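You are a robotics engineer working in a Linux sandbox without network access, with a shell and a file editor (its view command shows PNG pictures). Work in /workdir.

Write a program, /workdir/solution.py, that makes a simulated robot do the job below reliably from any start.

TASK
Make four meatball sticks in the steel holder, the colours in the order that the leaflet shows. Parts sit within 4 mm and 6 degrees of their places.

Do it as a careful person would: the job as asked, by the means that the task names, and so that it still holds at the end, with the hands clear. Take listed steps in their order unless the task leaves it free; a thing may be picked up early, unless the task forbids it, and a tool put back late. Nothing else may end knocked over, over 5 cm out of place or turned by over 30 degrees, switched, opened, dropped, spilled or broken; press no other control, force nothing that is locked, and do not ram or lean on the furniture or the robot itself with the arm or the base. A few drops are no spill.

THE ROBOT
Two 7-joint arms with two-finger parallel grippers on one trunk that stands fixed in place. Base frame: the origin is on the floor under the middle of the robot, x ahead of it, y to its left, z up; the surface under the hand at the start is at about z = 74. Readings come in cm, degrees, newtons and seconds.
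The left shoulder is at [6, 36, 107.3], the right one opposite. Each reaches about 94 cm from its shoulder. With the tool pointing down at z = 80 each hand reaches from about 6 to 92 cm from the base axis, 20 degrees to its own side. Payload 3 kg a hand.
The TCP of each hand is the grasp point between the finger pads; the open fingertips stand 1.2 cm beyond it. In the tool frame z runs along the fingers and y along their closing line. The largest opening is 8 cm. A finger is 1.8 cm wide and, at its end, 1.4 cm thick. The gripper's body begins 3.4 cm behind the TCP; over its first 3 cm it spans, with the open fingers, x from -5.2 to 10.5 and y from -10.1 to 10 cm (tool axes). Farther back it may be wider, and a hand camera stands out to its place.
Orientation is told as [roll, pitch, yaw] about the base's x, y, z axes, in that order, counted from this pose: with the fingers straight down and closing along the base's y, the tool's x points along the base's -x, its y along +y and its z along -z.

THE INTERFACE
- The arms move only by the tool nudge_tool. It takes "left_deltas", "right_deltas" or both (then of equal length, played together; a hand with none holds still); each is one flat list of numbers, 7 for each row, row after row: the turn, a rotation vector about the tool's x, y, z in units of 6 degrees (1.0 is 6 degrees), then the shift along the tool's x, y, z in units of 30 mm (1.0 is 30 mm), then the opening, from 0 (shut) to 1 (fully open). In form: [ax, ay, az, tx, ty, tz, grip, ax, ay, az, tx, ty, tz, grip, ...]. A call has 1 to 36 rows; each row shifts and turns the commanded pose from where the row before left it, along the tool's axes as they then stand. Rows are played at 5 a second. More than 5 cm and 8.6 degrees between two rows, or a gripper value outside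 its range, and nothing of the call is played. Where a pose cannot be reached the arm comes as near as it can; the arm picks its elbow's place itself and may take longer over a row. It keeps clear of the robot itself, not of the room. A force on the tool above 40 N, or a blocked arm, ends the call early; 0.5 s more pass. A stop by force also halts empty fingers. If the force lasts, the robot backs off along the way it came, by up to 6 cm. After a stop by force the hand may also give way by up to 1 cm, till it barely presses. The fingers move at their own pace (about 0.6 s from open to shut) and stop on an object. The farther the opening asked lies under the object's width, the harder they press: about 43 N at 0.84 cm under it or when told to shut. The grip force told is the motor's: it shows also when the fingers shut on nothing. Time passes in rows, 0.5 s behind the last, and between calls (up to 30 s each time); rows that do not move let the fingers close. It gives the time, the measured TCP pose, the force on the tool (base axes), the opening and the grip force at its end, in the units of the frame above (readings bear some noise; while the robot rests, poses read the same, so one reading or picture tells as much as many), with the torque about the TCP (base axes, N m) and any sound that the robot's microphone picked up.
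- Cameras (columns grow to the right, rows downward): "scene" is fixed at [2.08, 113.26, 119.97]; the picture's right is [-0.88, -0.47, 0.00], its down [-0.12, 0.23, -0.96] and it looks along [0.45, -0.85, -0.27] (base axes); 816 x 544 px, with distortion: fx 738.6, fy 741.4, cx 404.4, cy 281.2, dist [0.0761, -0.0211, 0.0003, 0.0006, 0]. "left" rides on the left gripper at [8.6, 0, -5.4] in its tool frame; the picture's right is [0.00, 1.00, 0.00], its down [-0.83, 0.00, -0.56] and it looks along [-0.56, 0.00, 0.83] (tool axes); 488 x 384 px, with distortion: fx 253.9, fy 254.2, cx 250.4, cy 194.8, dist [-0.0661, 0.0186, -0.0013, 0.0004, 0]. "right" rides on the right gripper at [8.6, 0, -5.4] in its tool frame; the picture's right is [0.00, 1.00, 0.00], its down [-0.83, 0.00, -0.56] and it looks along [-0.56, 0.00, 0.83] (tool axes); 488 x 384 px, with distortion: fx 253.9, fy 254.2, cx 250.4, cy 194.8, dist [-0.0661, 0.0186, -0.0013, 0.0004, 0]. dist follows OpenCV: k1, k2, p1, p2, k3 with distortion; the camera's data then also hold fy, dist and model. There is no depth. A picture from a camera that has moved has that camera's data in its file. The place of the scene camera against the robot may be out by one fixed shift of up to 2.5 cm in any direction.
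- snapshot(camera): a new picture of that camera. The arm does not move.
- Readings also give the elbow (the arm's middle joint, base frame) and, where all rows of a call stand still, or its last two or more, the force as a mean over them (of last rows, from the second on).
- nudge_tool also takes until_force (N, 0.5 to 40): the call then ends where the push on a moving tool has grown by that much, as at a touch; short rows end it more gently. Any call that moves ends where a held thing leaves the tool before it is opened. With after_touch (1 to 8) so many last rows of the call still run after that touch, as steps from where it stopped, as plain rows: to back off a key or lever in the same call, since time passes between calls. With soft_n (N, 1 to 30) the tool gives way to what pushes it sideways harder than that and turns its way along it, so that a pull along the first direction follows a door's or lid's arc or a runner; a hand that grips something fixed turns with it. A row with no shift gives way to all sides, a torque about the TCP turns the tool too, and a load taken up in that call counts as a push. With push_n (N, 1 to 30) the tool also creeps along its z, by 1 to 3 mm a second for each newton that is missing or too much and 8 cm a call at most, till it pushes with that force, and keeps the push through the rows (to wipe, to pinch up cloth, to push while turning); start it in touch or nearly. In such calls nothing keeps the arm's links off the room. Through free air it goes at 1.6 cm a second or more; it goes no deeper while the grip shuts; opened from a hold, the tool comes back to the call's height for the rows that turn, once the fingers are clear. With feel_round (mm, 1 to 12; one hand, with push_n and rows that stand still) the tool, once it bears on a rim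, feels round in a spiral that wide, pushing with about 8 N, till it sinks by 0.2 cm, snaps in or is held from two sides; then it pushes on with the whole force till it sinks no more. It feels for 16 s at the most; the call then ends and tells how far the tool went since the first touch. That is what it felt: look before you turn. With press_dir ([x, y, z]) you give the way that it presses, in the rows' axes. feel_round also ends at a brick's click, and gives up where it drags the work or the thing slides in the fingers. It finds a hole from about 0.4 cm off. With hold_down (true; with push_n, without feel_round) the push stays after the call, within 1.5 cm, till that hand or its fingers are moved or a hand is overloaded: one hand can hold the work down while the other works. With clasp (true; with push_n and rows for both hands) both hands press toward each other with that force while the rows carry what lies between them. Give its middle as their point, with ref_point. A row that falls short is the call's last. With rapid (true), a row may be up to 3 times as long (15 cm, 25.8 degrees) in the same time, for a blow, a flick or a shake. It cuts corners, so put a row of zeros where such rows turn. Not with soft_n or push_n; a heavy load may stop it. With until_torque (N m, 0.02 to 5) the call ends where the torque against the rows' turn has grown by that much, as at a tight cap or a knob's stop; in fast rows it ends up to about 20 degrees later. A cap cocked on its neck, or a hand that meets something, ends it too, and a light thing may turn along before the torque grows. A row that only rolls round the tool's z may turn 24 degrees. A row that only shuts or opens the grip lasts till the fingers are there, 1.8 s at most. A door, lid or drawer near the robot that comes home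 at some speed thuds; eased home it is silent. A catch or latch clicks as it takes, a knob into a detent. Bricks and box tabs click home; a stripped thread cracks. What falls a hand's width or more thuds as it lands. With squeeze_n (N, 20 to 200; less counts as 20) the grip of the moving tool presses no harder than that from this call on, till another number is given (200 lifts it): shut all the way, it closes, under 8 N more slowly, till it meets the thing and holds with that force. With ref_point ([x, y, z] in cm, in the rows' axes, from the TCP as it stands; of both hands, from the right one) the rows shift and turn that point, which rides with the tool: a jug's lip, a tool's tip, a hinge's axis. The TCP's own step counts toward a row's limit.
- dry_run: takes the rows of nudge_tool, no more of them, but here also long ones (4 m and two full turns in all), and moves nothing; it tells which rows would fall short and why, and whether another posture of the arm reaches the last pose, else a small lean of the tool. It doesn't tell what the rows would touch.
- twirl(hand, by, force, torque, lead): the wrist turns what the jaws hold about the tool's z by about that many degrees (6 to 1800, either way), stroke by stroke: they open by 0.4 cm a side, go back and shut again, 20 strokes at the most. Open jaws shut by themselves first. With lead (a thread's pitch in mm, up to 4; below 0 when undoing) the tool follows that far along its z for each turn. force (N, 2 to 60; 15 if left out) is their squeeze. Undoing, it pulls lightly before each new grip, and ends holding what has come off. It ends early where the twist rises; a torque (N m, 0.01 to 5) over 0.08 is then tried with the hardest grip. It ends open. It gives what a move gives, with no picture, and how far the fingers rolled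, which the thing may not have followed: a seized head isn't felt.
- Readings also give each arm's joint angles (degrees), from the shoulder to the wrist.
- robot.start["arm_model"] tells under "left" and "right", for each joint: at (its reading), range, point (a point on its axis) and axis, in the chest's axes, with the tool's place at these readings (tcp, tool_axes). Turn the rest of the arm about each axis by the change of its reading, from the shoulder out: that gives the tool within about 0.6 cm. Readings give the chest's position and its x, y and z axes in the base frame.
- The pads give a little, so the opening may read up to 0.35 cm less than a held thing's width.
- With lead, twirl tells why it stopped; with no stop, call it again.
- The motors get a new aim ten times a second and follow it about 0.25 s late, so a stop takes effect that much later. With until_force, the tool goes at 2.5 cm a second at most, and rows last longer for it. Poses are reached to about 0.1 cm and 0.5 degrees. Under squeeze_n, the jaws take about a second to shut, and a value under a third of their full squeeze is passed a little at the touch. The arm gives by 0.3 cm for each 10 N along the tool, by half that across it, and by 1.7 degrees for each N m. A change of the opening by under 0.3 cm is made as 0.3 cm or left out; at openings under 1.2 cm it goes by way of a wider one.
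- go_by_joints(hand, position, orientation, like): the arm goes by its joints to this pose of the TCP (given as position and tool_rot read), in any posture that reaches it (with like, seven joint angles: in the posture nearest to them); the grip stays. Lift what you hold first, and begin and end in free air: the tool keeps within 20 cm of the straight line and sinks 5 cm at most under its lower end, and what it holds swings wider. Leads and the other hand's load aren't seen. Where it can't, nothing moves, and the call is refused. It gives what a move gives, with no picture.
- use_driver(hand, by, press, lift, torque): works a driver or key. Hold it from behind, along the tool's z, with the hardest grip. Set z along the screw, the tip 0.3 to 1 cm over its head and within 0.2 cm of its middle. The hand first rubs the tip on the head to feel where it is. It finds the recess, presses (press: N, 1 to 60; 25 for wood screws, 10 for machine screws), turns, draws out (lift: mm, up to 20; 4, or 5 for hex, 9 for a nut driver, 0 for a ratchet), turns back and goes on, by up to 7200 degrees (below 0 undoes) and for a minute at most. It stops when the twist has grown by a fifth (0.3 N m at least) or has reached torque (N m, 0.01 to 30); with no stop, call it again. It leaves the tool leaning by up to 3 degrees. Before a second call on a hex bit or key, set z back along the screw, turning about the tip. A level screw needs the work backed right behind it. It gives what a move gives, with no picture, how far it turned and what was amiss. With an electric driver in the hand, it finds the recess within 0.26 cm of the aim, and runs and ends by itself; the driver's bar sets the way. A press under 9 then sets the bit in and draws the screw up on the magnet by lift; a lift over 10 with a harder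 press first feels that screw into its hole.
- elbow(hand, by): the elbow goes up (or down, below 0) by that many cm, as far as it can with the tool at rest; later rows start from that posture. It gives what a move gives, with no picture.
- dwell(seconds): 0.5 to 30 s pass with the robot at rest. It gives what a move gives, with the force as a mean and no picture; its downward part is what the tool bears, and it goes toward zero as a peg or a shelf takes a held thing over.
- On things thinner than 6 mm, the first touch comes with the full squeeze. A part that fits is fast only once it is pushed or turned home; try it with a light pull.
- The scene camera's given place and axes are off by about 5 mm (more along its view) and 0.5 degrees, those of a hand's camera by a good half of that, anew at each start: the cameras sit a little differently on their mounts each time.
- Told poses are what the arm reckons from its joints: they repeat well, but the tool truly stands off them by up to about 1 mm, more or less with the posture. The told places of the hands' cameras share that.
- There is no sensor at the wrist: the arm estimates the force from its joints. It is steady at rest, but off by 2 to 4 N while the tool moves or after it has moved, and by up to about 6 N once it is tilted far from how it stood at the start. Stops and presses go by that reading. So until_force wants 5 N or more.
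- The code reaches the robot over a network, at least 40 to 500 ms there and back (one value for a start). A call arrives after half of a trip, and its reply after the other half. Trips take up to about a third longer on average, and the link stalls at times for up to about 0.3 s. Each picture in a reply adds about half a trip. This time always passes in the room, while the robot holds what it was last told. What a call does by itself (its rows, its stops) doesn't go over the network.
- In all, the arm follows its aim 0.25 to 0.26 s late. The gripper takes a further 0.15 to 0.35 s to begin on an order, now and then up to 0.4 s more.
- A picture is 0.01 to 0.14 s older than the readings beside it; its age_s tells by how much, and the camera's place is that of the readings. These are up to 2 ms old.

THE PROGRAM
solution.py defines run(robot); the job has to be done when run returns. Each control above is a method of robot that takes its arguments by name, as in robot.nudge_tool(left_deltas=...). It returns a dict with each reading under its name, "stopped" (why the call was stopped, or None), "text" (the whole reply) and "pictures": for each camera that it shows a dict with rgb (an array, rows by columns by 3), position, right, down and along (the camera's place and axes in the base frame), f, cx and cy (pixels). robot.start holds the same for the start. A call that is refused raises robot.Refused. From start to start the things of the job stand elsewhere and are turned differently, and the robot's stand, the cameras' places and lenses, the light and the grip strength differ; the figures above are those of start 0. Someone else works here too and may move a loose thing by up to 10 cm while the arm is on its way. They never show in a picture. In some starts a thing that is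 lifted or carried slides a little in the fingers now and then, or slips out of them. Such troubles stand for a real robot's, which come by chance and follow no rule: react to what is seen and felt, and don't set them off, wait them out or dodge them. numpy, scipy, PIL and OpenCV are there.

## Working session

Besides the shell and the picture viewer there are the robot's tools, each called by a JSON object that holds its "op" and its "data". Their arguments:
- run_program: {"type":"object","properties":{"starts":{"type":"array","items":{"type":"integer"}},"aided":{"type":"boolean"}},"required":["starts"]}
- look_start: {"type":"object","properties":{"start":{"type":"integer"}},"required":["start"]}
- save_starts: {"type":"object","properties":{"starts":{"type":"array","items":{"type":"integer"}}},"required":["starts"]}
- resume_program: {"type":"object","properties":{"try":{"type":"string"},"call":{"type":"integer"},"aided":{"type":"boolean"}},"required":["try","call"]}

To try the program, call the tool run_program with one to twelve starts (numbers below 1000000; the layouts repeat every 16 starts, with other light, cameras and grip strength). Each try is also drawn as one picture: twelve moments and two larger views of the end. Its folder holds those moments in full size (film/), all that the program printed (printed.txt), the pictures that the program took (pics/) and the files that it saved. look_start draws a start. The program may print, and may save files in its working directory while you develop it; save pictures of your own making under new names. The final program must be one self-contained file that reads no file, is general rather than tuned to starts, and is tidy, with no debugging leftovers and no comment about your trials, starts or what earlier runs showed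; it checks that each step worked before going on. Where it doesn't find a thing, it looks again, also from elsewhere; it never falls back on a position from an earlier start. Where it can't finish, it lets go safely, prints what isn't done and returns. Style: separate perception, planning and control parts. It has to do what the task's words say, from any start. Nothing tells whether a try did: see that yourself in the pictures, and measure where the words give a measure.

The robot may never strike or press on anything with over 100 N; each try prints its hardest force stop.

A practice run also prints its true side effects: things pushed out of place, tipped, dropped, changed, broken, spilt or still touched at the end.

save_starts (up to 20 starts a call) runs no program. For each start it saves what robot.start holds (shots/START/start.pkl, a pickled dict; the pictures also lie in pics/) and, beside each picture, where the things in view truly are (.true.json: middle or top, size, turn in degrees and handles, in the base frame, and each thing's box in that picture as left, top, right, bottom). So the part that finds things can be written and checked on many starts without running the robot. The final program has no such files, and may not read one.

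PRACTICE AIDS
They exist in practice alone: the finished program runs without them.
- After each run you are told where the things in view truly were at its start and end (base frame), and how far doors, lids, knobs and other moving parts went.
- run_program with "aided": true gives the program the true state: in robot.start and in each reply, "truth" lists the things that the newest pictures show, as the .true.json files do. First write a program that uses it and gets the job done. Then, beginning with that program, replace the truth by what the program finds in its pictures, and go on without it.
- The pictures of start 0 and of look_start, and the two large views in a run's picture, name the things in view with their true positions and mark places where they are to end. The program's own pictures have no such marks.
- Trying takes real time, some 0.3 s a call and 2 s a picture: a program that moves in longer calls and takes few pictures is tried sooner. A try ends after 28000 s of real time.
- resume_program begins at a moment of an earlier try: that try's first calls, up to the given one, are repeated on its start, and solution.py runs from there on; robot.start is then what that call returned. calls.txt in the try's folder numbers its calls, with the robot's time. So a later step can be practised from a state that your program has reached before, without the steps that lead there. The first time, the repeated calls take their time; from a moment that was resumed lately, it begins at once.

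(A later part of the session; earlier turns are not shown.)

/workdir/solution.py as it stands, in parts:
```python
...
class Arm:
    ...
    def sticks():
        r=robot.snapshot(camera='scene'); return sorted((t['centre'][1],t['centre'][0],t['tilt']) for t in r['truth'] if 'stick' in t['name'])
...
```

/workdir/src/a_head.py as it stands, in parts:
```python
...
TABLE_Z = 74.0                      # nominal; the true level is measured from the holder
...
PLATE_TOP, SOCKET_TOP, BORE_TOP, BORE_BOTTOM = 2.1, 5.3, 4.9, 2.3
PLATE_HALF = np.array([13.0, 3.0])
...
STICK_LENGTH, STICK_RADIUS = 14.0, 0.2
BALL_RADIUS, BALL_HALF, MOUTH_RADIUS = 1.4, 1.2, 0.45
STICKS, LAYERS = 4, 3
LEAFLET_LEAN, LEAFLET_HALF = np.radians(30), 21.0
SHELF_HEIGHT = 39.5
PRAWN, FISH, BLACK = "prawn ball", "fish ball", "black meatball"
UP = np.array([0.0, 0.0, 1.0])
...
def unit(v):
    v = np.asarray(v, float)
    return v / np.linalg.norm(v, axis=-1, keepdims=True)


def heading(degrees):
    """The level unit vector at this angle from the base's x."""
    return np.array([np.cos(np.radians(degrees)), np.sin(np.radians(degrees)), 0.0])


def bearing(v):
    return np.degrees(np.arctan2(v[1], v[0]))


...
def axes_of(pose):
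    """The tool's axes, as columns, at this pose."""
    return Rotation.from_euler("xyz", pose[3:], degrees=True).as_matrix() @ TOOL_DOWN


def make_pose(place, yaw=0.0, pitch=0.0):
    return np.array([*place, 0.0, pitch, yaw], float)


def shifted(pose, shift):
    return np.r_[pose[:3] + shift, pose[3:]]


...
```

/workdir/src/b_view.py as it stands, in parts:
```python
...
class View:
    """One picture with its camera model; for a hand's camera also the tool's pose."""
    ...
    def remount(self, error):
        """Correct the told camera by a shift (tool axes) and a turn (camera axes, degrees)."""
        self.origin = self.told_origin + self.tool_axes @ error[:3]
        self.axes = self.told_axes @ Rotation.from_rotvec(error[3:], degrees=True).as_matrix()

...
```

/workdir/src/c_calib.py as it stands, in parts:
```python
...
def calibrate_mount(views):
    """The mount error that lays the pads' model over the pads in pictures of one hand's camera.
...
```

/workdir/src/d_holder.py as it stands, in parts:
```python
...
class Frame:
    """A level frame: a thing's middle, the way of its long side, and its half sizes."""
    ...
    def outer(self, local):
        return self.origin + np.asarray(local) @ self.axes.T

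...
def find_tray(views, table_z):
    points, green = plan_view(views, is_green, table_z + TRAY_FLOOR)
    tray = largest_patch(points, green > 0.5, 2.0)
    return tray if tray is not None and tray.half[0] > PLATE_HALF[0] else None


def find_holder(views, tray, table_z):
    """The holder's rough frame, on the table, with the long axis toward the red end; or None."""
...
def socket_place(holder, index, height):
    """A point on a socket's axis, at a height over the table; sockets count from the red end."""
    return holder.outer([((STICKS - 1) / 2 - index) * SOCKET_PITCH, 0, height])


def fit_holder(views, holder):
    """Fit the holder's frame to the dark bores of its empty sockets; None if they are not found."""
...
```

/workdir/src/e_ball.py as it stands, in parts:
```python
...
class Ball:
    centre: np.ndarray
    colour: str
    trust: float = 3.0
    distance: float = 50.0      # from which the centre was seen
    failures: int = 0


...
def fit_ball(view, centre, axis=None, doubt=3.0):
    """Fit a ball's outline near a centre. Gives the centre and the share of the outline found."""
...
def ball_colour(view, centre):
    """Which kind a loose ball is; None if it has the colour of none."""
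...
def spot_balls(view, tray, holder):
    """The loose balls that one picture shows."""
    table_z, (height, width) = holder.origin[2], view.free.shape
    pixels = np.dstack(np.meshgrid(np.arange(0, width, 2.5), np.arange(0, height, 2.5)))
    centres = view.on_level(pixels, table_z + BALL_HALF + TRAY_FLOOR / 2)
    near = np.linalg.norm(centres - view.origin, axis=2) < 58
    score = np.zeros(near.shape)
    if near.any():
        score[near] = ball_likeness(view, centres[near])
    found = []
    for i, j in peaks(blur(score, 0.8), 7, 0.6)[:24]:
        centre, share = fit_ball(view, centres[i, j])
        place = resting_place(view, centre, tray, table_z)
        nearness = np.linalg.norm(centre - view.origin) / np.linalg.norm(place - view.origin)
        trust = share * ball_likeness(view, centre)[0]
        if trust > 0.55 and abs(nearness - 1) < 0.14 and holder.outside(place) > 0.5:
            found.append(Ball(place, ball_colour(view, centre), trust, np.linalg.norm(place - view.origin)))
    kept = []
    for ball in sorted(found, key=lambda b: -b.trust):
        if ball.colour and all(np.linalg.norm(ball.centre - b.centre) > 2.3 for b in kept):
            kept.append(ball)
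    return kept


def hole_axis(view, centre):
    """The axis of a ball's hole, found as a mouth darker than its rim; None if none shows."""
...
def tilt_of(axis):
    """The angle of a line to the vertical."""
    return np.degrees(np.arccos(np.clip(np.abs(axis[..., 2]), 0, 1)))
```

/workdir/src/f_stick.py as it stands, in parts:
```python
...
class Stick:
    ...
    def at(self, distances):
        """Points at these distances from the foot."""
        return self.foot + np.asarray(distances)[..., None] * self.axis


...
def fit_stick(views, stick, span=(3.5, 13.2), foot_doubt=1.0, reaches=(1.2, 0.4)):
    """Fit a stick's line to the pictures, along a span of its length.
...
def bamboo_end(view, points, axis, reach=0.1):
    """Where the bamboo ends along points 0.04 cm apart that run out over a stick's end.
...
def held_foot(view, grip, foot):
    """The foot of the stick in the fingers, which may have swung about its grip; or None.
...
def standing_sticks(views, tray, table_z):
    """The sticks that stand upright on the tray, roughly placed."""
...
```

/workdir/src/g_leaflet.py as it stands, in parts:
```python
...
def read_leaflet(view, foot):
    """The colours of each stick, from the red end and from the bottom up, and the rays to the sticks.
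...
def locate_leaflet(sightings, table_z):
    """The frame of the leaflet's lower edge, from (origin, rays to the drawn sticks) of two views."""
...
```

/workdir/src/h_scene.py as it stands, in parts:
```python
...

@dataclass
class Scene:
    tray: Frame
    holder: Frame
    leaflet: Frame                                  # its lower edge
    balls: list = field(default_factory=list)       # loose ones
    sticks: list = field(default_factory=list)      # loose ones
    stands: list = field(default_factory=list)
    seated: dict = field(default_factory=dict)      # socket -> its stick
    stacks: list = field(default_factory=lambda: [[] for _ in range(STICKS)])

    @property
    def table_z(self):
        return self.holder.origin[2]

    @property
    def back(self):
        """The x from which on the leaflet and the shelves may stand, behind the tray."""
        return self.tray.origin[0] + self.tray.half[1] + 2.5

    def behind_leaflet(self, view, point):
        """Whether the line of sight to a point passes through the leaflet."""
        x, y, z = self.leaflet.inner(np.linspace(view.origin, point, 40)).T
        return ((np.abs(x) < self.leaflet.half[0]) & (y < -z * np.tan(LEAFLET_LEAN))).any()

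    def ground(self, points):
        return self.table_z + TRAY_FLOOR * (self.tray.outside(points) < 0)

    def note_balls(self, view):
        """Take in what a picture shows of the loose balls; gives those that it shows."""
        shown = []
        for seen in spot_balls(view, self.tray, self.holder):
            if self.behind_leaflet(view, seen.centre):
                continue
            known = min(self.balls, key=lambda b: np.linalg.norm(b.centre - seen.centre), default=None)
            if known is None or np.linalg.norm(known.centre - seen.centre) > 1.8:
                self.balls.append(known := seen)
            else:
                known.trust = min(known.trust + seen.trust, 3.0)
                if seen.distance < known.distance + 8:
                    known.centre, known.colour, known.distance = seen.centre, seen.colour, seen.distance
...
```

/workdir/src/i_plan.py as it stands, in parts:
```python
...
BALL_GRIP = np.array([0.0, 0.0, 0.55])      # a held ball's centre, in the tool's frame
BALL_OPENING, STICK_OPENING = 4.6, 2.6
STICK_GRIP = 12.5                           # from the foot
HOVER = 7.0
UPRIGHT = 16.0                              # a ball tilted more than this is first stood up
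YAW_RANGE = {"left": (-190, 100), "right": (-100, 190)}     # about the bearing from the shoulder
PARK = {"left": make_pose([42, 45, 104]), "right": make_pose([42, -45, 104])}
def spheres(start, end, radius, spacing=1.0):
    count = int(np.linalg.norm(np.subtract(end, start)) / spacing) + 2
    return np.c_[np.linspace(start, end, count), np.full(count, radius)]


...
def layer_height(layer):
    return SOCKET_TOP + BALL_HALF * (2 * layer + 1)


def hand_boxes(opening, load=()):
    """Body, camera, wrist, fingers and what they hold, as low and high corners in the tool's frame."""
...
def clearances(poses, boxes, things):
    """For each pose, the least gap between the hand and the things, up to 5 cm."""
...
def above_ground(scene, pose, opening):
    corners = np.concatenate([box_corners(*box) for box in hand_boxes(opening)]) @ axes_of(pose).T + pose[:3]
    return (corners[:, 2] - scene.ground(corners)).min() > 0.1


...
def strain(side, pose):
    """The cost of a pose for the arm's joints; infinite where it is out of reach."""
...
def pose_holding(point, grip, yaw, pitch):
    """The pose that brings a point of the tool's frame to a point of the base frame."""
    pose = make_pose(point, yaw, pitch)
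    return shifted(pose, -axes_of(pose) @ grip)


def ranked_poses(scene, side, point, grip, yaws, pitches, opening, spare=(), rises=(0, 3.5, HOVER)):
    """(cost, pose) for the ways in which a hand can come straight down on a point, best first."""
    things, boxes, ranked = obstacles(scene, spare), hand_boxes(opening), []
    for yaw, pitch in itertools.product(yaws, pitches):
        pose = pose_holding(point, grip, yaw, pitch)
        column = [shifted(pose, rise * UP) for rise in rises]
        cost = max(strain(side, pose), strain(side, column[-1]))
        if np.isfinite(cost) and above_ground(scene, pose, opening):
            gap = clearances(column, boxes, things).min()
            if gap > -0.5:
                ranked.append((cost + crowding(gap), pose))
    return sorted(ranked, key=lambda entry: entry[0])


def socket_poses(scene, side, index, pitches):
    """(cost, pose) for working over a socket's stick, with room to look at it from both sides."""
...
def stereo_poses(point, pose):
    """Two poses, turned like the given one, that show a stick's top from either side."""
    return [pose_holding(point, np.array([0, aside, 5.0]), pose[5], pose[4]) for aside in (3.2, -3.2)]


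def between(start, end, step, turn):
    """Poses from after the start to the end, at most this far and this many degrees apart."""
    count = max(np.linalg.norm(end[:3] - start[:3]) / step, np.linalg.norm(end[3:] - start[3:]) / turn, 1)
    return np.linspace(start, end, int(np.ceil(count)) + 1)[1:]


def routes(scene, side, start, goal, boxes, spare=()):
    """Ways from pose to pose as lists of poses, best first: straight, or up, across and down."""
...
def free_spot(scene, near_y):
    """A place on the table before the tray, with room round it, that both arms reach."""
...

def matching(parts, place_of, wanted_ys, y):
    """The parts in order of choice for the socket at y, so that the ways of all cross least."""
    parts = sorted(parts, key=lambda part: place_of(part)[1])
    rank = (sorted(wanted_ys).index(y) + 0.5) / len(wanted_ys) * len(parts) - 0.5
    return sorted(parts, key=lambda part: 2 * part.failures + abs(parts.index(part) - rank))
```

```bash
cd /workdir; python - <<'E'
p='/workdir/src/i_plan.py'; s=open(p).read()
s=s.replace('''        if np.isfinite(cost) and above_ground(scene, pose, opening):
''','''        cost += 25 * sum(np.linalg.norm(pose[:3] - other[:3]) < 3 and np.abs(pose[3:] - other[3:]).max() < 25
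                         for other in scene.mishaps)
        if np.isfinite(cost) and above_ground(scene, pose, opening):
''')
i=s.index("def matching")
s=s[:i]+'''@dataclass
class Plan:
    """Which hand takes a part in which pose, and its pose over the socket (None: not in one go)."""
    cost: float
    part: object
    side: str
    pick: np.ndarray
    place: np.ndarray = None


def cheapest(plans):
    return min(plans, key=lambda plan: plan.cost, default=None)


def mismatch(y, ys, socket_y, socket_ys):
    """The cost of taking the part at y for this socket; parts and sockets pair off from left to right."""
    return 40 * abs(np.mean(np.less(ys, y)) + 0.5 / len(ys)
                    - np.mean(np.less(socket_ys, socket_y)) - 0.5 / len(socket_ys))


def deliveries(scene, part, side, picks, index):
    """Plans that take a part in these poses to a socket, with the pitch kept so that it stays upright."""
    places = socket_poses(scene, side, index, [p for p in PITCHES if abs(p) <= 20])
    for cost, pick in picks:
        fitting = [(c, pose) for c, pose in places if pose[4] == pick[4]]
        extra, place = fitting[0] if fitting else (40, None)
        yield Plan(cost + extra, part, side, pick, place)


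def plan_stick(scene, index, busy_side):
    socket_ys = [socket_place(scene.holder, k, 0)[1] for k in range(STICKS) if k not in scene.seated]
    plans = []
    for stick, side in itertools.product(scene.sticks, SHOULDER):
        picks = ranked_poses(scene, side, stick.at(STICK_GRIP), np.zeros(3), range(-45, 46, 15), (0, -10, -20),
                             STICK_OPENING, spare=[stick], rises=(0, 2.5, 5.5))
        extra = 4 * (side != busy_side) + mismatch(stick.foot[1], [s.foot[1] for s in scene.sticks],
                                                   socket_place(scene.holder, index, 0)[1], socket_ys)
        plans += deliveries(scene, stick, side, [(cost + extra, pose) for cost, pose in picks], index)
    return cheapest(plan for plan in plans if plan.place is not None)


def ball_picks(scene, side, ball):
    return ranked_poses(scene, side, ball.centre, BALL_GRIP, YAWS, PITCHES, BALL_OPENING, spare=[ball])


def plan_ball(scene, order, index, busy_side):
    colour = order[index][len(scene.stacks[index])]
    socket_ys = [socket_place(scene.holder, k, 0)[1] for k in range(STICKS)
                 for wanted in order[k][len(scene.stacks[k]):] if wanted == colour]
    balls = sorted((b for b in scene.balls if b.colour == colour), key=lambda b: -b.trust)[:len(socket_ys)]
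    plans = []
    for ball, side in itertools.product(balls, SHOULDER):
        extra = 4 * (side != busy_side) + mismatch(ball.centre[1], [b.centre[1] for b in balls],
                                                   socket_place(scene.holder, index, 0)[1], socket_ys)
        picks = [(cost + extra, pose) for cost, pose in ball_picks(scene, side, ball)]
        plans += deliveries(scene, ball, side, picks, index)
    return cheapest(plans)


def tilt_left(held_axis, pitch):
    """How far an axis that is fixed in the tool's frame leans with the tool at this pitch."""
    return tilt_of(axes_of(make_pose([0, 0, 0], 0, pitch)) @ held_axis)


def plan_turn(scene, ball, axis):
    """The grip from which the hand can turn a lying ball most nearly upright."""
    return cheapest(Plan(cost + 1.5 * min(tilt_left(axis @ axes_of(pose), p) for p in PITCHES), ball, side, pose)
                    for side in SHOULDER for cost, pose in ball_picks(scene, side, ball))


def plan_set_down(scene, side, grip, held_axis):
    """The pose in which a held ball is stood on a free place, as upright as can be; or None."""
    centre = free_spot(scene, 0.0) + (BALL_HALF + 0.1) * UP
    ranked = ranked_poses(scene, side, centre, grip, YAWS, range(-20, 41, 5), BALL_OPENING)
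    return min(ranked, key=lambda entry: entry[0] + 3 * tilt_left(held_axis, entry[1][4]), default=(0, None))[1]


def lowest_pose(scene, pose):
    """The pose lowered until the hand's body is just over the tips of the seated sticks."""
    tips = np.array([[*stick.at(STICK_LENGTH - 0.3), 0.3] for stick in scene.seated.values()])
    column = [shifted(pose, -depth * UP) for depth in np.arange(0, 6, 0.05)]
    clear = clearances(column, hand_boxes(BALL_OPENING), tips) > 0.4
    return column[max(np.argmin(np.r_[clear, False]) - 1, 0)]


def within_reach(side, pose):
    """The pose, drawn toward the shoulder as far as the arm's length asks."""
    toward = unit((SHOULDER[side] - pose[:3]) * [1, 1, 0])
    options = (shifted(pose, toward * distance) for distance in range(25))
    return next((option for option in options if strain(side, option) < 15), pose)
'''
s=s.replace("UPRIGHT = 16.0 ","YAWS, PITCHES = range(-195, 196, 15), (0, -10, -20, 10, 20, 30, 40)\nUPRIGHT = 16.0 ")
open(p,'w').write(s)
p='/workdir/src/h_scene.py'; s=open(p).read()
s=s.replace('''range(STICKS)])
''','''range(STICKS)])
    mishaps: list = field(default_factory=list)     # poses from which a look or a grip failed
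''',1)
open(p,'w').write(s)
p='/workdir/src/e_ball.py'; s=open(p).read()
s=s.replace("    failures: int = 0\n","")
s=s.replace('''            found.append(Ball(place, ball_colour(view, centre), trust, np.linalg.norm(place - view.origin)))
''','''            distance = np.linalg.norm(place - view.origin)
            found.append(Ball(place, ball_colour(view, centre), trust * max(1, 40 / distance), distance))
''')
s+='''

def held_ball(view, grip):
    """The centre and the hole's axis of the ball in the fingers (tool frame); None for what doesn't show."""
    centre, share = fit_ball(view, view.from_tool(grip), UP)
    if share < 0.5:
        return None, None
    axis = hole_axis(view, centre)
    ray = unit(centre - view.origin)
    seen = (np.eye(3) - np.outer(ray, ray)) / 0.03 ** 2 + np.outer(ray, ray) / 0.2 ** 2
    gripped = view.tool_axes @ np.diag(np.array([0.15, 0.05, 0.3]) ** -2) @ view.tool_axes.T
    centre = np.linalg.solve(seen + gripped, seen @ centre + gripped @ view.from_tool(grip))
    return view.to_tool(centre), None if axis is None else axis @ view.tool_axes


def ball_shown_at(view, place):
    """Whether a ball shows about at a place on a stick."""
    centre, share = fit_ball(view, place, UP, doubt=0.5)
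    aside = np.linalg.norm(np.cross(centre - place, unit(place - view.origin)))
    return share > 0.6 and aside < 0.65 and np.linalg.norm(centre - place) < 2.5
'''
open(p,'w').write(s)
p='/workdir/src/f_stick.py'; s=open(p).read()
s=s.replace("    failures: int = 0\n","")
open(p,'w').write(s)
E
cat > src/j_arm.py <<'E'


# ======================================================================================
# Control
# ======================================================================================

class Setback(Exception):
    """A step did not work out; it can be tried anew."""


class Arm:
    """One arm with its gripper and its camera."""

    def __init__(self, robot, side):
        self.robot, self.side = robot, side
        self.mount_error = np.zeros(6)
        self.order = MAX_OPENING    # the opening asked
        self.load = []              # what the fingers hold, as spheres in the tool's frame
        self._read(robot.start)

    def _read(self, reply):
        self.pose = np.r_[reply[f"{self.side}_position"], reply[f"{self.side}_tool_rot"]].astype(float)
        middle = bearing(self.pose[:3] - SHOULDER[self.side]) + np.mean(YAW_RANGE[self.side])
        self.pose[5] = middle + (self.pose[5] - middle + 180) % 360 - 180
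        self.width = reply[f"{self.side}_width"]

    @property
    def holding(self):
        return self.order == 0 and self.width > 0.15

    def to_tool(self, point):
        return (point - self.pose[:3]) @ axes_of(self.pose)

    def from_tool(self, point):
        return self.pose[:3] + axes_of(self.pose) @ point

    def _rows(self, way, step, turn):
        poses = [self.pose]
        for pose in way:
            poses += list(between(poses[-1], pose, step, turn))
        return [[*Rotation.from_matrix(axes_of(a).T @ axes_of(b)).as_rotvec(degrees=True) / 6,
                 *(b[:3] - a[:3]) @ axes_of(a) / 3, self.order / MAX_OPENING] for a, b in zip(poses, poses[1:])]

    def _play(self, rows, **options):
        """Play rows of nudge_tool; gives whether they ran to their end."""
        for first in range(0, len(rows), 36):
            deltas = {f"{self.side}_deltas": np.ravel(rows[first:first + 36]).tolist()}
            reply = self.robot.nudge_tool(**deltas, **options)
            self._read(reply)
            if reply["stopped"]:
                return False
        return True

    def can_go(self, way):
        rows = self._rows(way, 12, 30)[:36]
        reply = self.robot.dry_run(**{f"{self.side}_deltas": np.ravel(rows).tolist()})
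        return "fall short" not in reply["text"]

    def move(self, *way, opening=None):
        """Go through free air along these poses."""
        self.order = self.order if opening is None else opening
        done = self._play(self._rows(way, 3.0, 8.0))
        self.check_load()
        if not done or np.linalg.norm(self.pose[:3] - way[-1][:3]) > 1.5:
            raise Setback(f"the {self.side} hand did not get through")

    def settle(self, pose, opening=None):
        """Go to a pose and take out what is left of the error."""
        for _ in range(3):
            self.move(pose, opening=opening)
            if np.linalg.norm(self.pose[:3] - pose[:3]) < 0.06 and np.abs(self.pose[3:] - pose[3:]).max() < 0.6:
                break

    def feel_way(self, *way, force=7.0, step=0.45):
        """Go slowly along these poses, up to a touch; gives whether they were gone to their end."""
        return self._play(self._rows(way, step, 3.0), until_force=force)

    def shut(self):
        self.order = 0.0
        self._play([[0.0] * 7], squeeze_n=SQUEEZE)

    def open(self, opening):
        self.order, self.load = opening, []
        self._play([[0.0] * 6 + [opening / MAX_OPENING]] * 2)

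    def check_load(self):
        if len(self.load) and not self.holding:
            self.load = []
            raise Setback(f"a part slipped out of the {self.side} hand")

    def look(self):
        picture = self.robot.snapshot(camera=self.side)["pictures"][self.side]
        return View(picture, self.width, self.mount_error)
E
sed -i 's/^SHELF_HEIGHT = 39.5/SHELF_HEIGHT = 39.5\nMAX_OPENING, SQUEEZE = 8.0, 20.0/' src/a_head.py
cat > src/k_job.py <<'E'


# ======================================================================================
# The job
# ======================================================================================

OTHER_PLACES = np.array([[0, 0, 0], [-4, 5, 1], [-2, -5, 3], [-7, 0, -1], [1, 9, 0]], float)
SIGN = {"left": 1, "right": -1}


class Unfinished(Exception):
    """The job cannot be taken further."""


class Job:
    def __init__(self, robot):
        self.robot = robot
        self.arms = {side: Arm(robot, side) for side in SHOULDER}
        self.arm = None             # the one at work; the other is parked
        self.scene = self.order = None
        self.holders = {}           # the holder as each hand's camera places it
        self.searches = 0

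    # ---- getting about ---------------------------------------------------------------

    def use(self, side):
        if self.arm is not self.arms[side]:
            self.park()
            self.arm = self.arms[side]
        return self.arm

    def park(self):
        if self.arm is not None:
            self.travel(PARK[self.arm.side])
            self.arm = None

    def travel(self, goal, opening=None, spare=()):
        """Take the working hand to a pose by a way that is clear and in reach."""
        arm = self.arm
        boxes = hand_boxes(max(arm.width, opening or 0), arm.load)
        ways = routes(self.scene, arm.side, arm.pose, goal, boxes, spare) if self.scene else [[goal]]
        way = next((way for way in ways[:4] if arm.can_go(way)), None)
        if way is None:
            if self.scene:
                self.scene.mishaps.append(shifted(goal, -HOVER * UP))
            raise Setback(f"the {arm.side} hand has no way to {goal[:3].round()}")
        arm.move(*way, opening=opening)

    def look_from(self, side, origin, offset, pitch, shift):
        """A picture from a place given for the left hand, or from its mirror image for the right."""
        self.use(side)
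        pose = make_pose(origin + (offset + shift) * [1, SIGN[side], 1], 0, pitch)
        self.travel(within_reach(side, pose), MAX_OPENING)
        return self.arm.look()

    def sides(self):
        return sorted(self.arms, key=lambda side: self.arms[side] is not self.arm)

    # ---- finding things --------------------------------------------------------------

    def seek(self, what, find):
        """Look for something, from another place each time, until it is found."""
        for shift in OTHER_PLACES:
            try:
                found = find(shift)
            except Setback as setback:
                print(setback)
                continue
            if found is not None:
                return found
        raise Unfinished(f"{what} was not found")

    def overview(self, side, middle, shift):
        spots = [([-15.5, 24, 30], 25), ([1.5, 27, 26], 10), ([5, 34, 22], -10), ([-11.5, 4, 28], 20)]
        return [self.look_from(side, middle, np.array(offset), pitch, shift) for offset, pitch in spots]

    def get_bearings(self):
        """Calibrate the cameras, find the tray, the holder and the parts, and read the leaflet."""
        pictures = self.robot.start["pictures"]
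        views = [View(pictures["scene"])] + [View(pictures[side], arm.width) for side, arm in self.arms.items()]
        for arm in self.arms.values():
            arm.move(PARK[arm.side])
        rough = find_tray(views, TABLE_Z)
        middle = np.r_[rough.origin[:2] if rough else [65, 0], TABLE_Z]
        views = []

        def tray_and_holder(shift):
            for side in self.sides():
                fresh = self.overview(side, middle, shift)
                error, miss = calibrate_mount(fresh)
                if miss > 0.04:
                    return None
                self.arm.mount_error = error
                for view in fresh:
                    view.remount(error)
                views.extend(fresh)
            tray = find_tray(views, TABLE_Z)
            holder = tray and find_holder(views, tray, TABLE_Z)
            return holder and (tray, holder)

        tray, holder = self.seek("the holder", tray_and_holder)
        close_views, readings = [], []
        for side in self.sides():
            def sockets(shift):
                pair = [self.look_from(side, holder.origin, np.array([3, y, 22]), 5, shift) for y in (7, -2)]
                close_views.extend(pair)
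                return fit_holder(pair, holder)

            self.holders[side] = self.seek("the sockets", sockets)
            readings.append(self.seek("the leaflet's drawing", lambda shift: self.read(side, tray, holder, shift)))
        holder = Frame(np.mean([h.origin for h in self.holders.values()], axis=0),
                       np.mean([h.yaw for h in self.holders.values()]), PLATE_HALF)
        self.order = readings[0][0]
        if readings[1][0] != self.order:
            raise Unfinished("the leaflet reads differently in two pictures")
        self.scene = Scene(tray, holder, locate_leaflet([r[1:] for r in readings], holder.origin[2]))
        self.scene.sticks = standing_sticks(close_views, tray, self.scene.table_z)
        self.scene.stands = [stick.foot for stick in self.scene.sticks]
        for view in views + close_views:
            self.scene.note_balls(view)

    def read(self, side, tray, holder, shift):
        """The order of colours, the camera's place, and its rays to the drawing; or None."""
        foot = np.array([tray.origin[0] + tray.half[1] + 4.5, holder.origin[1], holder.origin[2]])
        view = self.look_from(side, foot, np.array([-8.5, 7, 24]), -25, shift * [1, 0.7, 1])
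        reading = read_leaflet(view, foot)
        return reading and (reading[0], view.origin, reading[1])

    def search(self, enough):
        """Look the table over anew, from other places than last time, until enough is known."""
        scene = self.scene
        self.searches += 1
        shift = OTHER_PLACES[self.searches % len(OTHER_PLACES)]
        for side in self.sides():
            for view in self.overview(side, np.r_[scene.tray.origin[:2], scene.table_z], shift):
                scene.note_balls(view)
            if enough():
                return

    # ---- sticks ----------------------------------------------------------------------

    def measure_stick(self, stick, point, pose, **options):
        """A standing stick, fitted to two pictures taken beside a point of it; None if it isn't there."""
        views = []
        for look in sorted(stereo_poses(point, pose), key=lambda p: np.linalg.norm(p[:3] - self.arm.pose[:3])):
            if views:
                self.arm.move(look)
            else:
                self.travel(look, None if len(self.arm.load) else STICK_OPENING)
            views.append(self.arm.look())
        fitted, shown = fit_stick(views, stick, **options)
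        return (fitted if shown.min() > 0.4 else None), views[-1]

    def seat_stick(self, index):
        scene = self.scene
        plan = plan_stick(scene, index, self.arm and self.arm.side)
        if plan is None:
            raise Setback("no stick is known that a hand can take")
        arm = self.use(plan.side)
        stick, _ = self.measure_stick(plan.part, plan.part.at(STICK_GRIP), plan.pick)
        if stick is None:
            scene.sticks.remove(plan.part)
            raise Setback("a stick is not where it was")
        pick = pose_holding(stick.at(STICK_GRIP), np.zeros(3), plan.pick[5], plan.pick[4])
        arm.settle(shifted(pick, 3.2 * UP))
        self.grasp(pick, 2 * STICK_RADIUS)
        scene.sticks.remove(plan.part)
        foot = arm.to_tool(stick.foot) * [1, 0, 1]
        grip = arm.to_tool(stick.at(STICK_GRIP)) * [1, 0, 1]
        arm.load = spheres(foot, grip, 0.3, 2.0)
        arm.move(shifted(arm.pose, 2.5 * stick.axis), shifted(arm.pose, 2.5 * stick.axis + 3.3 * UP))
        self.insert_stick(index, grip, foot, plan.place[5])

    def grasp(self, pick, width):
        """Come down to a pose and shut the fingers on a part of this width."""
        arm, above, opening = self.arm, self.arm.pose, self.arm.order
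        if arm.feel_way(pick, force=8.0):
            arm.shut()
            if max(width - 0.65, 0.15) < arm.width < width + 0.15:
                return
            arm.open(opening)
        self.scene.mishaps.append(pick)
        arm.move(shifted(above, 2 * UP))
        raise Setback("the fingers did not get hold of a part")

    def insert_stick(self, index, grip, foot, yaw):
        """Put the held stick into a socket, down to the bottom; grip and foot are in the tool's frame."""
        arm, scene, holder = self.arm, self.scene, self.holders[self.arm.side]
        mouth, bottom = socket_place(holder, index, SOCKET_TOP), socket_place(holder, index, BORE_BOTTOM)

        def with_foot_at(point):
            return pose_holding(point, foot, yaw, np.degrees(np.arctan2(grip[0] - foot[0], foot[2] - grip[2])))

        self.travel(with_foot_at(mouth + 1.0 * UP))
        for aside in (0, 0, 0.3, -0.3, 0.6, -0.6):
            for _ in range(3):
                seen = held_foot(arm.look(), grip, foot)
                if seen is None:
                    break
                foot, change = seen, np.linalg.norm(seen - foot)
                arm.settle(with_foot_at(mouth + 0.8 * UP + aside * heading(yaw)))
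                if change < 0.25:
                    break
            arm.feel_way(shifted(arm.pose, -4.6 * UP), force=6.0, step=0.3)
            arm.check_load()
            height = arm.from_tool(foot)[2] - mouth[2]
            if height < -2.0:
                break
            if height > -0.1:
                foot = foot + unit(foot - grip) * height
            arm.move(with_foot_at(mouth + 1.0 * UP))
        else:
            raise Setback("a stick did not go into its socket")
        arm.open(STICK_OPENING)
        arm.move(shifted(arm.pose, 5 * UP))
        upright = Stick(bottom, bottom + STICK_LENGTH * UP)
        stick, view = self.measure_stick(upright, upright.tip, arm.pose, foot_doubt=0.15)
        if stick is None:
            raise Setback("a stick does not stand in its socket")
        stations = np.arange(STICK_LENGTH - 2.5, STICK_LENGTH + 4.5, 0.04)
        raised = stations[bamboo_end(view, stick.at(stations), stick.axis)[0]] - STICK_LENGTH
        if raised > 0.6:
            scene.sticks.append(Stick(stick.at(raised), stick.at(raised + STICK_LENGTH)))
            raise Setback("a stick is not home in its socket")
        scene.seated[index] = stick

    # ---- balls -----------------------------------------------------------------------

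    def missing(self, colour):
        """How many more balls of a colour are needed than are known."""
        needed = sum(wanted[len(stack):].count(colour) for wanted, stack in zip(self.order, self.scene.stacks))
        return needed - sum(ball.colour == colour and ball.trust > 1.2 for ball in self.scene.balls)

    def add_ball(self, index):
        """Thread the next ball on a stick, or else do what has to come first: find, turn or pass one."""
        scene = self.scene
        colour = self.order[index][len(scene.stacks[index])]
        plan = plan_ball(scene, self.order, index, self.arm and self.arm.side)
        if plan is None:
            self.search(lambda: self.missing(colour) <= 0)
            return
        ball = plan.part
        axis = self.examine(plan)
        if ball.colour != colour:
            return
        if axis is None or tilt_of(axis) > UPRIGHT:
            self.stand_up(plan, axis)
            return
        grip, held_axis = self.take_ball(plan, UP)
        if plan.place is None:
            self.set_ball_down(colour, grip, held_axis)
        else:
            self.thread_ball(index, colour, grip, held_axis, plan.place)

    def examine(self, plan):
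        """Look at a ball from over its planned grip; gives its hole's axis if that shows."""
        arm, ball = self.use(plan.side), plan.part
        self.travel(shifted(plan.pick, HOVER * UP), BALL_OPENING)
        view = arm.look()
        if ball not in self.scene.note_balls(view):
            self.scene.mishaps.append(plan.pick)
            raise Setback(f"a {ball.colour} is not where it was")
        return hole_axis(view, ball.centre)

    def take_ball(self, plan, axis):
        """Lift the ball just examined; gives its centre and axis in the tool's frame."""
        arm, scene, ball = self.arm, self.scene, plan.part
        pitch, yaw = plan.pick[4:]
        pick = pose_holding(ball.centre, BALL_GRIP, yaw, pitch)
        if not ranked_poses(scene, arm.side, ball.centre, BALL_GRIP, [yaw], [pitch], BALL_OPENING, [ball]):
            raise Setback(f"there is no room to take a {ball.colour} as planned")
        arm.settle(shifted(pick, 2.6 * UP))
        self.grasp(pick, 2 * BALL_RADIUS)
        scene.balls.remove(ball)
        grip = arm.to_tool(ball.centre) * [1, 0, 1]
        arm.load = [np.r_[grip, BALL_HALF]]
        arm.move(shifted(arm.pose, HOVER * UP))
        return grip, axis @ axes_of(arm.pose)

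    def stand_up(self, plan, axis):
        """Find the hole of a lying ball by looking round it, then turn the ball and set it down."""
        scene, ball, yaws = self.scene, plan.part, [plan.pick[5]]
        looks = ranked_poses(scene, plan.side, ball.centre, BALL_GRIP, YAWS, (0, -10), BALL_OPENING, [ball])
        for _, pose in looks:
            if axis is None and all(abs((pose[5] - yaw + 180) % 360 - 180) > 55 for yaw in yaws):
                yaws.append(pose[5])
                axis = self.examine(Plan(0, ball, plan.side, pose))
        turn = plan if axis is None else plan_turn(scene, ball, axis) or plan
        seen = self.examine(turn)
        axis = axis if seen is None else seen
        self.set_ball_down(ball.colour, *self.take_ball(turn, UP if axis is None else axis))

    def set_ball_down(self, colour, grip, held_axis):
        arm = self.arm
        pose = plan_set_down(self.scene, arm.side, grip, held_axis)
        if pose is None:
            raise Setback("there is no free place for a ball")
        self.travel(shifted(pose, HOVER * UP))
        arm.settle(shifted(pose, 1.5 * UP))
        arm.feel_way(shifted(pose, -0.05 * UP), force=5.0, step=0.3)
        self.scene.balls.append(Ball(np.r_[arm.from_tool(grip)[:2], self.scene.table_z + BALL_HALF], colour))
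        arm.open(BALL_OPENING)
        arm.move(shifted(arm.pose, HOVER * UP))

    def thread_ball(self, index, colour, grip, held_axis, place):
        arm, scene, holder = self.arm, self.scene, self.holders[self.arm.side]
        layer, bottom = len(scene.stacks[index]), socket_place(holder, index, BORE_BOTTOM)
        upright = Stick(bottom, bottom + STICK_LENGTH * UP)
        bare = layer_height(layer) - BALL_HALF - BORE_BOTTOM + 0.8
        for _ in range(4):
            stick, view = self.measure_stick(upright, upright.tip, place, span=(bare, 13.2), foot_doubt=0.15)
            centre, axis = held_ball(view, grip)
            if stick is None or centre is None:
                place = shifted(place, 0) + [0, 0, 0, 0, 0, -15 * np.sign(place[5] - 1)]
                continue
            scene.seated[index], grip = stick, centre
            if axis is None or tilt_left(axis, place[4]) > UPRIGHT:
                self.set_ball_down(colour, grip, held_axis if axis is None else axis)
                return
            over = pose_holding(stick.tip + (BALL_HALF + 0.6) * UP, grip, place[5], place[4])
            arm.settle(shifted(over, 0.8 * UP))
            entered = shifted(over, -2.4 * UP)
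            centred = pose_holding(np.r_[bottom[:2], stick.tip[2] - 0.6], grip, place[5], place[4])
            through = arm.feel_way(entered, lowest_pose(scene, centred), force=7.0)
            arm.check_load()
            if through or arm.pose[2] < entered[2] - 1.0:
                break
            arm.move(shifted(arm.pose, (over[2] + 1.0 - arm.pose[2]) * UP))
        else:
            self.set_ball_down(colour, grip, held_axis)
            raise Setback(f"a {colour} did not go onto its stick")
        arm.open(4.0)
        arm.move(shifted(arm.pose, 6.5 * UP))
        if not self.stack_reaches(index, layer):
            raise Setback(f"a {colour} is not on its stick")
        scene.stacks[index].append(colour)

    def stack_reaches(self, index, layer):
        """Whether a stick bears a ball in this layer, as seen from one place or another."""
        place = socket_place(self.holders[self.arm.side], index, layer_height(layer))
        for shift in OTHER_PLACES[:3]:
            self.travel(make_pose(np.r_[place[:2] + [-7, 0], self.scene.table_z + 20] + shift, 0, -10))
            if ball_shown_at(self.arm.look(), place):
                return True
        return False

    # ---- the whole -------------------------------------------------------------------

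    def persist(self, step, index, done):
        """Repeat a step until it is done, within reason."""
        for _ in range(12):
            try:
                step(index)
            except Setback as setback:
                print(setback)
                self.let_go()
            if done():
                return

    def let_go(self):
        """Put down whatever the working hand holds."""
        arm = self.arm
        if arm is not None and arm.holding:
            raise Unfinished("holding")

    def do(self):
        self.get_bearings()
        scene = self.scene
        for index in range(STICKS):
            self.persist(self.seat_stick, index, lambda: index in scene.seated)
        for layer in range(LAYERS):
            ready = [index for index in scene.seated if len(scene.stacks[index]) == layer]
            for index in sorted(ready, reverse=self.arm is self.arms["right"]):
                self.persist(self.add_ball, index, lambda: len(scene.stacks[index]) > layer)
        self.park()


def run(robot):
    job = Job(robot)
    try:
        job.do()
    except (Unfinished, Setback) as reason:
        print(f"Not done: {reason}.")
E
cat > dev/tail.py <<'E'


# ---- DEV ----
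import builtins, pickle, time as _time, traceback
np.set_printoptions(suppress=True, precision=2, linewidth=220)
_OUT = open('out.txt', 'w'); _S = dict(t=0, n=0, truth=None, d=0, pic=0)
def _log(*a): builtins.print(*a, file=_OUT, flush=True)
def print(*a): _log('!!', *a); builtins.print(*a)
def _short(x):
    if isinstance(x, View): return 'V%d' % getattr(x, 'n', -1)
    if isinstance(x, (list, tuple)): return '(' + ', '.join(_short(i) for i in x) + ')'
    if isinstance(x, Plan): return 'Plan(%.0f %s %s pick %s place %s)' % (x.cost, _short(x.part), x.side, x.pick, None if x.place is None else x.place[4:])
    if isinstance(x, Ball): return '%s@%s' % (x.colour[:5], x.centre)
    if isinstance(x, Stick): return 'S%s>%s' % (x.foot, x.tip)
    if isinstance(x, (Job, Arm, Scene)): return ''
    if isinstance(x, float): return '%.2f' % x
    return str(x)
def _trace(owner, name, args=True):
    f = globals()[name] if owner is None else getattr(owner, name)
    def g(*a, **k):
        if owner is Job: _log('  ' * _S['d'] + '>', name, _short(a[1:]) if args else '', 't=%.0f' % _S['t'])
        _S['d'] += 1
        try: r = f(*a, **k)
        finally: _S['d'] -= 1
        if r is not None or owner is None: _log('  ' * _S['d'] + '=', name, _short(a) if args and owner is None else '', '->', _short(r))
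        return r
    globals().__setitem__(name, g) if owner is None else setattr(owner, name, g)
for _n in 'seat_stick add_ball examine stand_up set_ball_down thread_ball insert_stick stack_reaches search grasp let_go straighten erect_stick inspect take_stick lay_stick_down'.split():
    if hasattr(Job, _n): _trace(Job, _n)
for _n in 'plan_stick plan_ball plan_turn plan_set_down calibrate_mount fit_holder locate_leaflet standing_sticks lying_sticks'.split():
    if _n in globals(): _trace(None, _n, False)
for _n in 'held_foot held_ball ball_shown_at'.split(): _trace(None, _n)
_trace(Job, 'measure_stick', False); _trace(Job, 'take_ball', False)
_look = Arm.look
def _look2(s):
    v = _look(s); v.n = _S['n']; _VIEWS[v.n] = (s.side, v.opening, s.mount_error, _S['truth'])
    near = [(t['name'].split()[1], t['centre'], t['tilt']) for t in _S['truth'] or [] if np.linalg.norm((t['centre'] - v.tcp)[:2]) < 5]
    _log('  ' * _S['d'] + '  look V%d' % v.n, v.tcp, near); return v
Arm.look = _look2; _VIEWS = {}
class _Robot:
    def __init__(s, r): s.r = r; s.start = r.start; s.Refused = r.Refused
    def __getattr__(s, name):
        def call(**k):
            r = getattr(s.r, name)(**k); _S['n'] += 1; _S['t'] = r.get('time', _S['t']); _S['truth'] = r.get('truth', _S['truth'])
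            heard = [l for l in r['text'].split('\n') if 'heard' in l or 'short' in l]
            if name == 'nudge_tool':
                sd = 'left' if 'left_deltas' in k else 'right'
                _log('  ' * _S['d'] + '  #%d' % _S['n'], sd[0], len(k[sd + '_deltas']) // 7, 'F' if 'until_force' in k else '', r[sd + '_position'], r[sd + '_tool_rot'], 'w', r[sd + '_width'], r[sd + '_wrist_force'], (r['stopped'] or '')[:110], *heard)
            elif heard: _log('  ' * _S['d'] + '  #%d' % _S['n'], name, *heard)
            return r
        return call
_run = run
def run(robot):
    t0 = _time.time()
    try: _run(_Robot(robot))
    except Exception: _log(traceback.format_exc()); raise
    finally:
        pickle.dump(_VIEWS, open('views.pkl', 'wb')); _log('real', _time.time() - t0, 'cpu', _time.process_time())
E
cat > build.sh <<'E'
cd /workdir; cat src/*.py > solution.py; [ "$1" = final ] || cat dev/tail.py >> solution.py; python -m py_compile solution.py
E
sh build.sh; wc -l solution.py
```

```text
1534 solution.py
```

{"op": "run_program", "data": {"starts": [0], "aided": true}}

```text
start 0: the program ran to its end; ended at 536 s after 505 calls; force stops 0; side effects: none; picture: runs/008_start0/film.png
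truly, at the start (base frame, cm): bamboo stick middle [76.9, 9.3, 81.9], turned -90.0 degrees; bamboo stick middle [76.9, 3.3, 81.9], turned -90.0 degrees; bamboo stick middle [76.5, -2.7, 81.9], turned -90.0 degrees; bamboo stick middle [76.4, -9.2, 81.9], turned -90.0 degrees; pierced black meatball middle [61.7, -27.5, 76.1], turned -90.0 degrees; pierced fish ball middle [74.0, -23.7, 76.1], turned -54.0 degrees; pierced prawn ball middle [67.2, 17.7, 76.1], turned -48.0 degrees; pierced black meatball middle [52.6, 26.3, 75.2], turned -97.0 degrees; pierced fish ball middle [85.3, 32.1, 75.2], turned -165.0 degrees; pierced prawn ball middle [67.2, 27.8, 76.1], turned 69.0 degrees; pierced black meatball middle [58.9, -21.2, 76.1], turned 116.0 degrees; pierced prawn ball middle [85.2, -32.2, 75.2], turned 106.0 degrees; pierced prawn ball middle [46.5, 12.0, 75.2], turned 32.0 degrees; pierced black meatball middle [79.2, -22.3, 76.1], turned 108.0 degrees; pierced fish ball middle [71.9, 37.0, 75.2], turned -72.0 degrees; pierced fish ball middle [64.2, -35.8, 75.2], turned 38.0 degrees
truly, at the end (base frame, cm): bamboo stick middle [65.6, 9.7, 83.3], turned -91.0 degrees; bamboo stick middle [65.8, 3.4, 83.3], turned -88.0 degrees; bamboo stick middle [65.5, -3.3, 83.3], turned -91.0 degrees; bamboo stick middle [65.6, -9.7, 83.3], turned -66.0 degrees; pierced black meatball middle [65.6, -9.7, 80.5], turned -90.0 degrees; pierced fish ball middle [65.7, 3.4, 80.5], turned -54.0 degrees; pierced prawn ball middle [55.4, -2.7, 75.4], turned -114.0 degrees; pierced black meatball middle [65.6, 9.8, 80.5], turned -112.0 degrees; pierced fish ball middle [85.3, 32.1, 75.2], turned -165.0 degrees; pierced prawn ball middle [67.2, 27.8, 76.1], turned 69.0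 degrees; pierced black meatball middle [58.9, -21.2, 76.1], turned 116.0 degrees; pierced prawn ball middle [85.2, -32.2, 75.2], turned 106.0 degrees; pierced prawn ball middle [65.6, -3.2, 80.5], turned 23.0 degrees; pierced black meatball middle [79.2, -22.3, 76.1], turned 108.0 degrees; pierced fish ball middle [65.6, 9.8, 83.0], turned 2.0 degrees; pierced fish ball middle [64.2, -35.8, 75.2], turned 38.0 degrees
the left hand did not get through
Not done: holding.
```

```bash
cd /workdir; wc -l src/*.py; cut -c1-250 runs/008_start0/out.txt | sed -n 28,75p
```

```text
   78 src/a_head.py
  102 src/b_view.py
   57 src/c_calib.py
  108 src/d_holder.py
  163 src/e_ball.py
  118 src/f_stick.py
   58 src/g_leaflet.py
   53 src/h_scene.py
  263 src/i_plan.py
   93 src/j_arm.py
  383 src/k_job.py
 1476 total
  look V37 [77.65 -6.5  97.99] [('stick', [76.5, -2.7, 81.9], 3), ('stick', [76.4, -9.2, 81.9], 3)]
  #39 r 2  [73.79, -9.9, 99.01] [-0.1, -24.9, -0.1] w 8.0 [-0.2, 0.3, 0.1] 
  look V40 [73.74 -9.98 99.04] [('stick', [76.4, -9.2, 81.9], 3)]
  #42 r 3  [75.78, -3.24, 101.01] [0.0, -25.0, -0.1] w 8.0 [1.1, 0.7, -1.0] 
  look V43 [ 75.71  -3.33 101.05] [('stick', [76.5, -2.7, 81.9], 3)]
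  #45 r 3  [70.77, -6.32, 97.06] [-0.1, -24.9, -0.2] w 8.0 [-0.2, 0.9, -0.5] 
  look V46 [70.73 -6.41 97.12] []
  #48 r 4  [78.74, -12.82, 97.98] [0.2, -25.2, 0.3] w 8.0 [-0.9, 0.6, -1.4] 
  look V49 [ 78.68 -12.87  98.  ] [('stick', [76.4, -9.2, 81.9], 3)]
  #51 r 17  [41.93, -44.91, 103.97] [0.1, 0.0, -0.3] w 8.0 [0.7, 2.0, -1.0] 
  #53 l 16  [68.67, 7.51, 95.99] [0.0, 5.2, 0.1] w 8.0 [-1.2, 0.0, 0.6] 
  look V54 [68.71  7.43 96.02] []
  #56 l 4  [68.76, -1.43, 95.97] [0.0, 5.1, 0.1] w 8.0 [-2.1, 0.5, 1.6] 
  look V57 [68.79 -1.48 95.94] []
= fit_holder  -> Frame(origin=array([65.65, -0.02, 74.05]), yaw=np.float64(89.96170416165072), half=array([13.,  3.]))
  #59 l 5  [77.79, 7.41, 98.09] [-0.1, -25.2, -0.3] w 8.0 [-1.5, -1.6, 0.3] 
  look V60 [77.79  7.42 98.05] [('stick', [76.9, 9.3, 81.9], 3), ('stick', [76.9, 3.3, 81.9], 3)]
= locate_leaflet  -> Frame(origin=array([86.74, -1.51, 74.04]), yaw=np.float64(94.1522873052379), half=array([21.,  0.]))
= standing_sticks  -> (S[76.52 -8.9  74.94]>[76.09 -9.53 88.92], S[76.51 -3.04 74.94]>[76.26 -2.41 88.92], S[76.59  8.92 74.94]>[76.96  9.51 88.92], S[76.58  2.95 74.94]>[77.06  3.54 88.92])
> seat_stick (0) t=53
  = plan_stick  -> Plan(2 S[76.59  8.92 74.94]>[76.96  9.51 88.92] left pick [76.92  9.45 87.42  0.    0.    0.  ] place [0. 0.])
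  > measure_stick  t=53
      #62 l 4  [76.92, 6.19, 92.44] [-0.1, -0.1, -0.1] w 2.61 [0.6, -0.6, 0.8] 
      look V63 [76.93  6.21 92.38] [('stick', [76.9, 9.3, 81.9], 3), ('stick', [76.9, 3.3, 81.9], 3)]
      #64 l 3  [76.84, 12.6, 92.44] [0.0, -0.1, 0.0] w 2.61 [0.2, -0.1, 0.3] 
      look V65 [76.85 12.59 92.31] [('stick', [76.9, 9.3, 81.9], 3)]
  = measure_stick  -> (S[76.66  9.   74.93]>[77.11  9.62 88.91], V65)
    #66 l 2  [77.17, 9.63, 90.58] [0.3, 0.0, 0.0] w 2.61 [-1.2, -0.6, 0.9] 
    #67 l 1  [76.98, 9.52, 90.53] [-0.4, 0.3, 0.0] w 2.61 [-0.7, -0.2, -0.4] 
    #68 l 1  [77.08, 9.59, 90.64] [0.3, 0.0, 0.0] w 2.61 [0.2, 0.6, 0.0] 
  > grasp ([77.06  9.55 87.41  0.    0.    0.  ], 0.40) t=62
      #69 l 8 F [77.14, 9.49, 87.51] [-0.2, -0.2, 0.0] w 2.61 [-0.7, 0.7, 0.9] 
      #70 l 1  [77.15, 9.47, 87.53] [-0.4, 0.1, 0.0] w 0.35 [-1.4, -1.7, 1.1] 
    #71 l 3  [77.23, 9.64, 93.33] [-0.2, -0.1, 0.1] w 0.32 [-1.0, 0.3, -0.6] 
  > insert_stick (0, [0.09 0.   0.12], [ 0.47 -0.   12.6 ], 0.00) t=68
      #73 l 6  [65.64, 9.63, 92.92] [0.1, -1.8, 0.1] w 0.32 [0.0, -0.2, -0.2] 
      look V74 [65.65  9.66 92.85] [('stick', [65.6, 9.7, 87.2], 0)]
    = held_foot (V74, [0.09 0.   0.12], [ 0.47 -0.   12.6 ]) -> [ 0.49 -0.02 12.6 ]
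      #75 l 1  [65.78, 9.75, 92.74] [0.0, -1.8, 0.2] w 0.32 [0.4, -0.4, -0.1] 
      #76 l 16 F [65.79, 9.76, 88.92] [0.0, -1.8, 0.2] w 0.32 [0.1, 0.2, 0.7] stopped in row 15 (left hand): the force on the tool changed by as much as was asked; the commanded pose now l
      #77 l 2  [65.79, 9.76, 88.92] [0.0, -1.8, 0.2] w 2.64 [0.0, 0.3, 0.6] 
      #78 l 2  [65.73, 9.8, 93.9] [0.0, -1.8, 0.2] w 2.64 [-1.0, -0.2, -2.3] 
    > measure_stick  t=77
        #80 l 2  [65.49, 12.9, 95.35] [-0.1, -1.8, 0.2] w 2.64 [-0.2, -1.4, -0.2] 
        look V81 [65.52 12.88 95.33] [('stick', [65.9, 9.6, 83.3], 3)]
        #82 l 3  [65.47, 6.55, 95.32] [0.1, -1.8, 0.2] w 2.64 [-0.1, 1.5, 1.3] 
        look V83 [65.49  6.52 95.28] [('stick', [65.9, 9.6, 83.3], 3)]
    = measure_stick  -> (S[65.63  9.75 76.35]>[66.28  9.46 90.33], V83)
```

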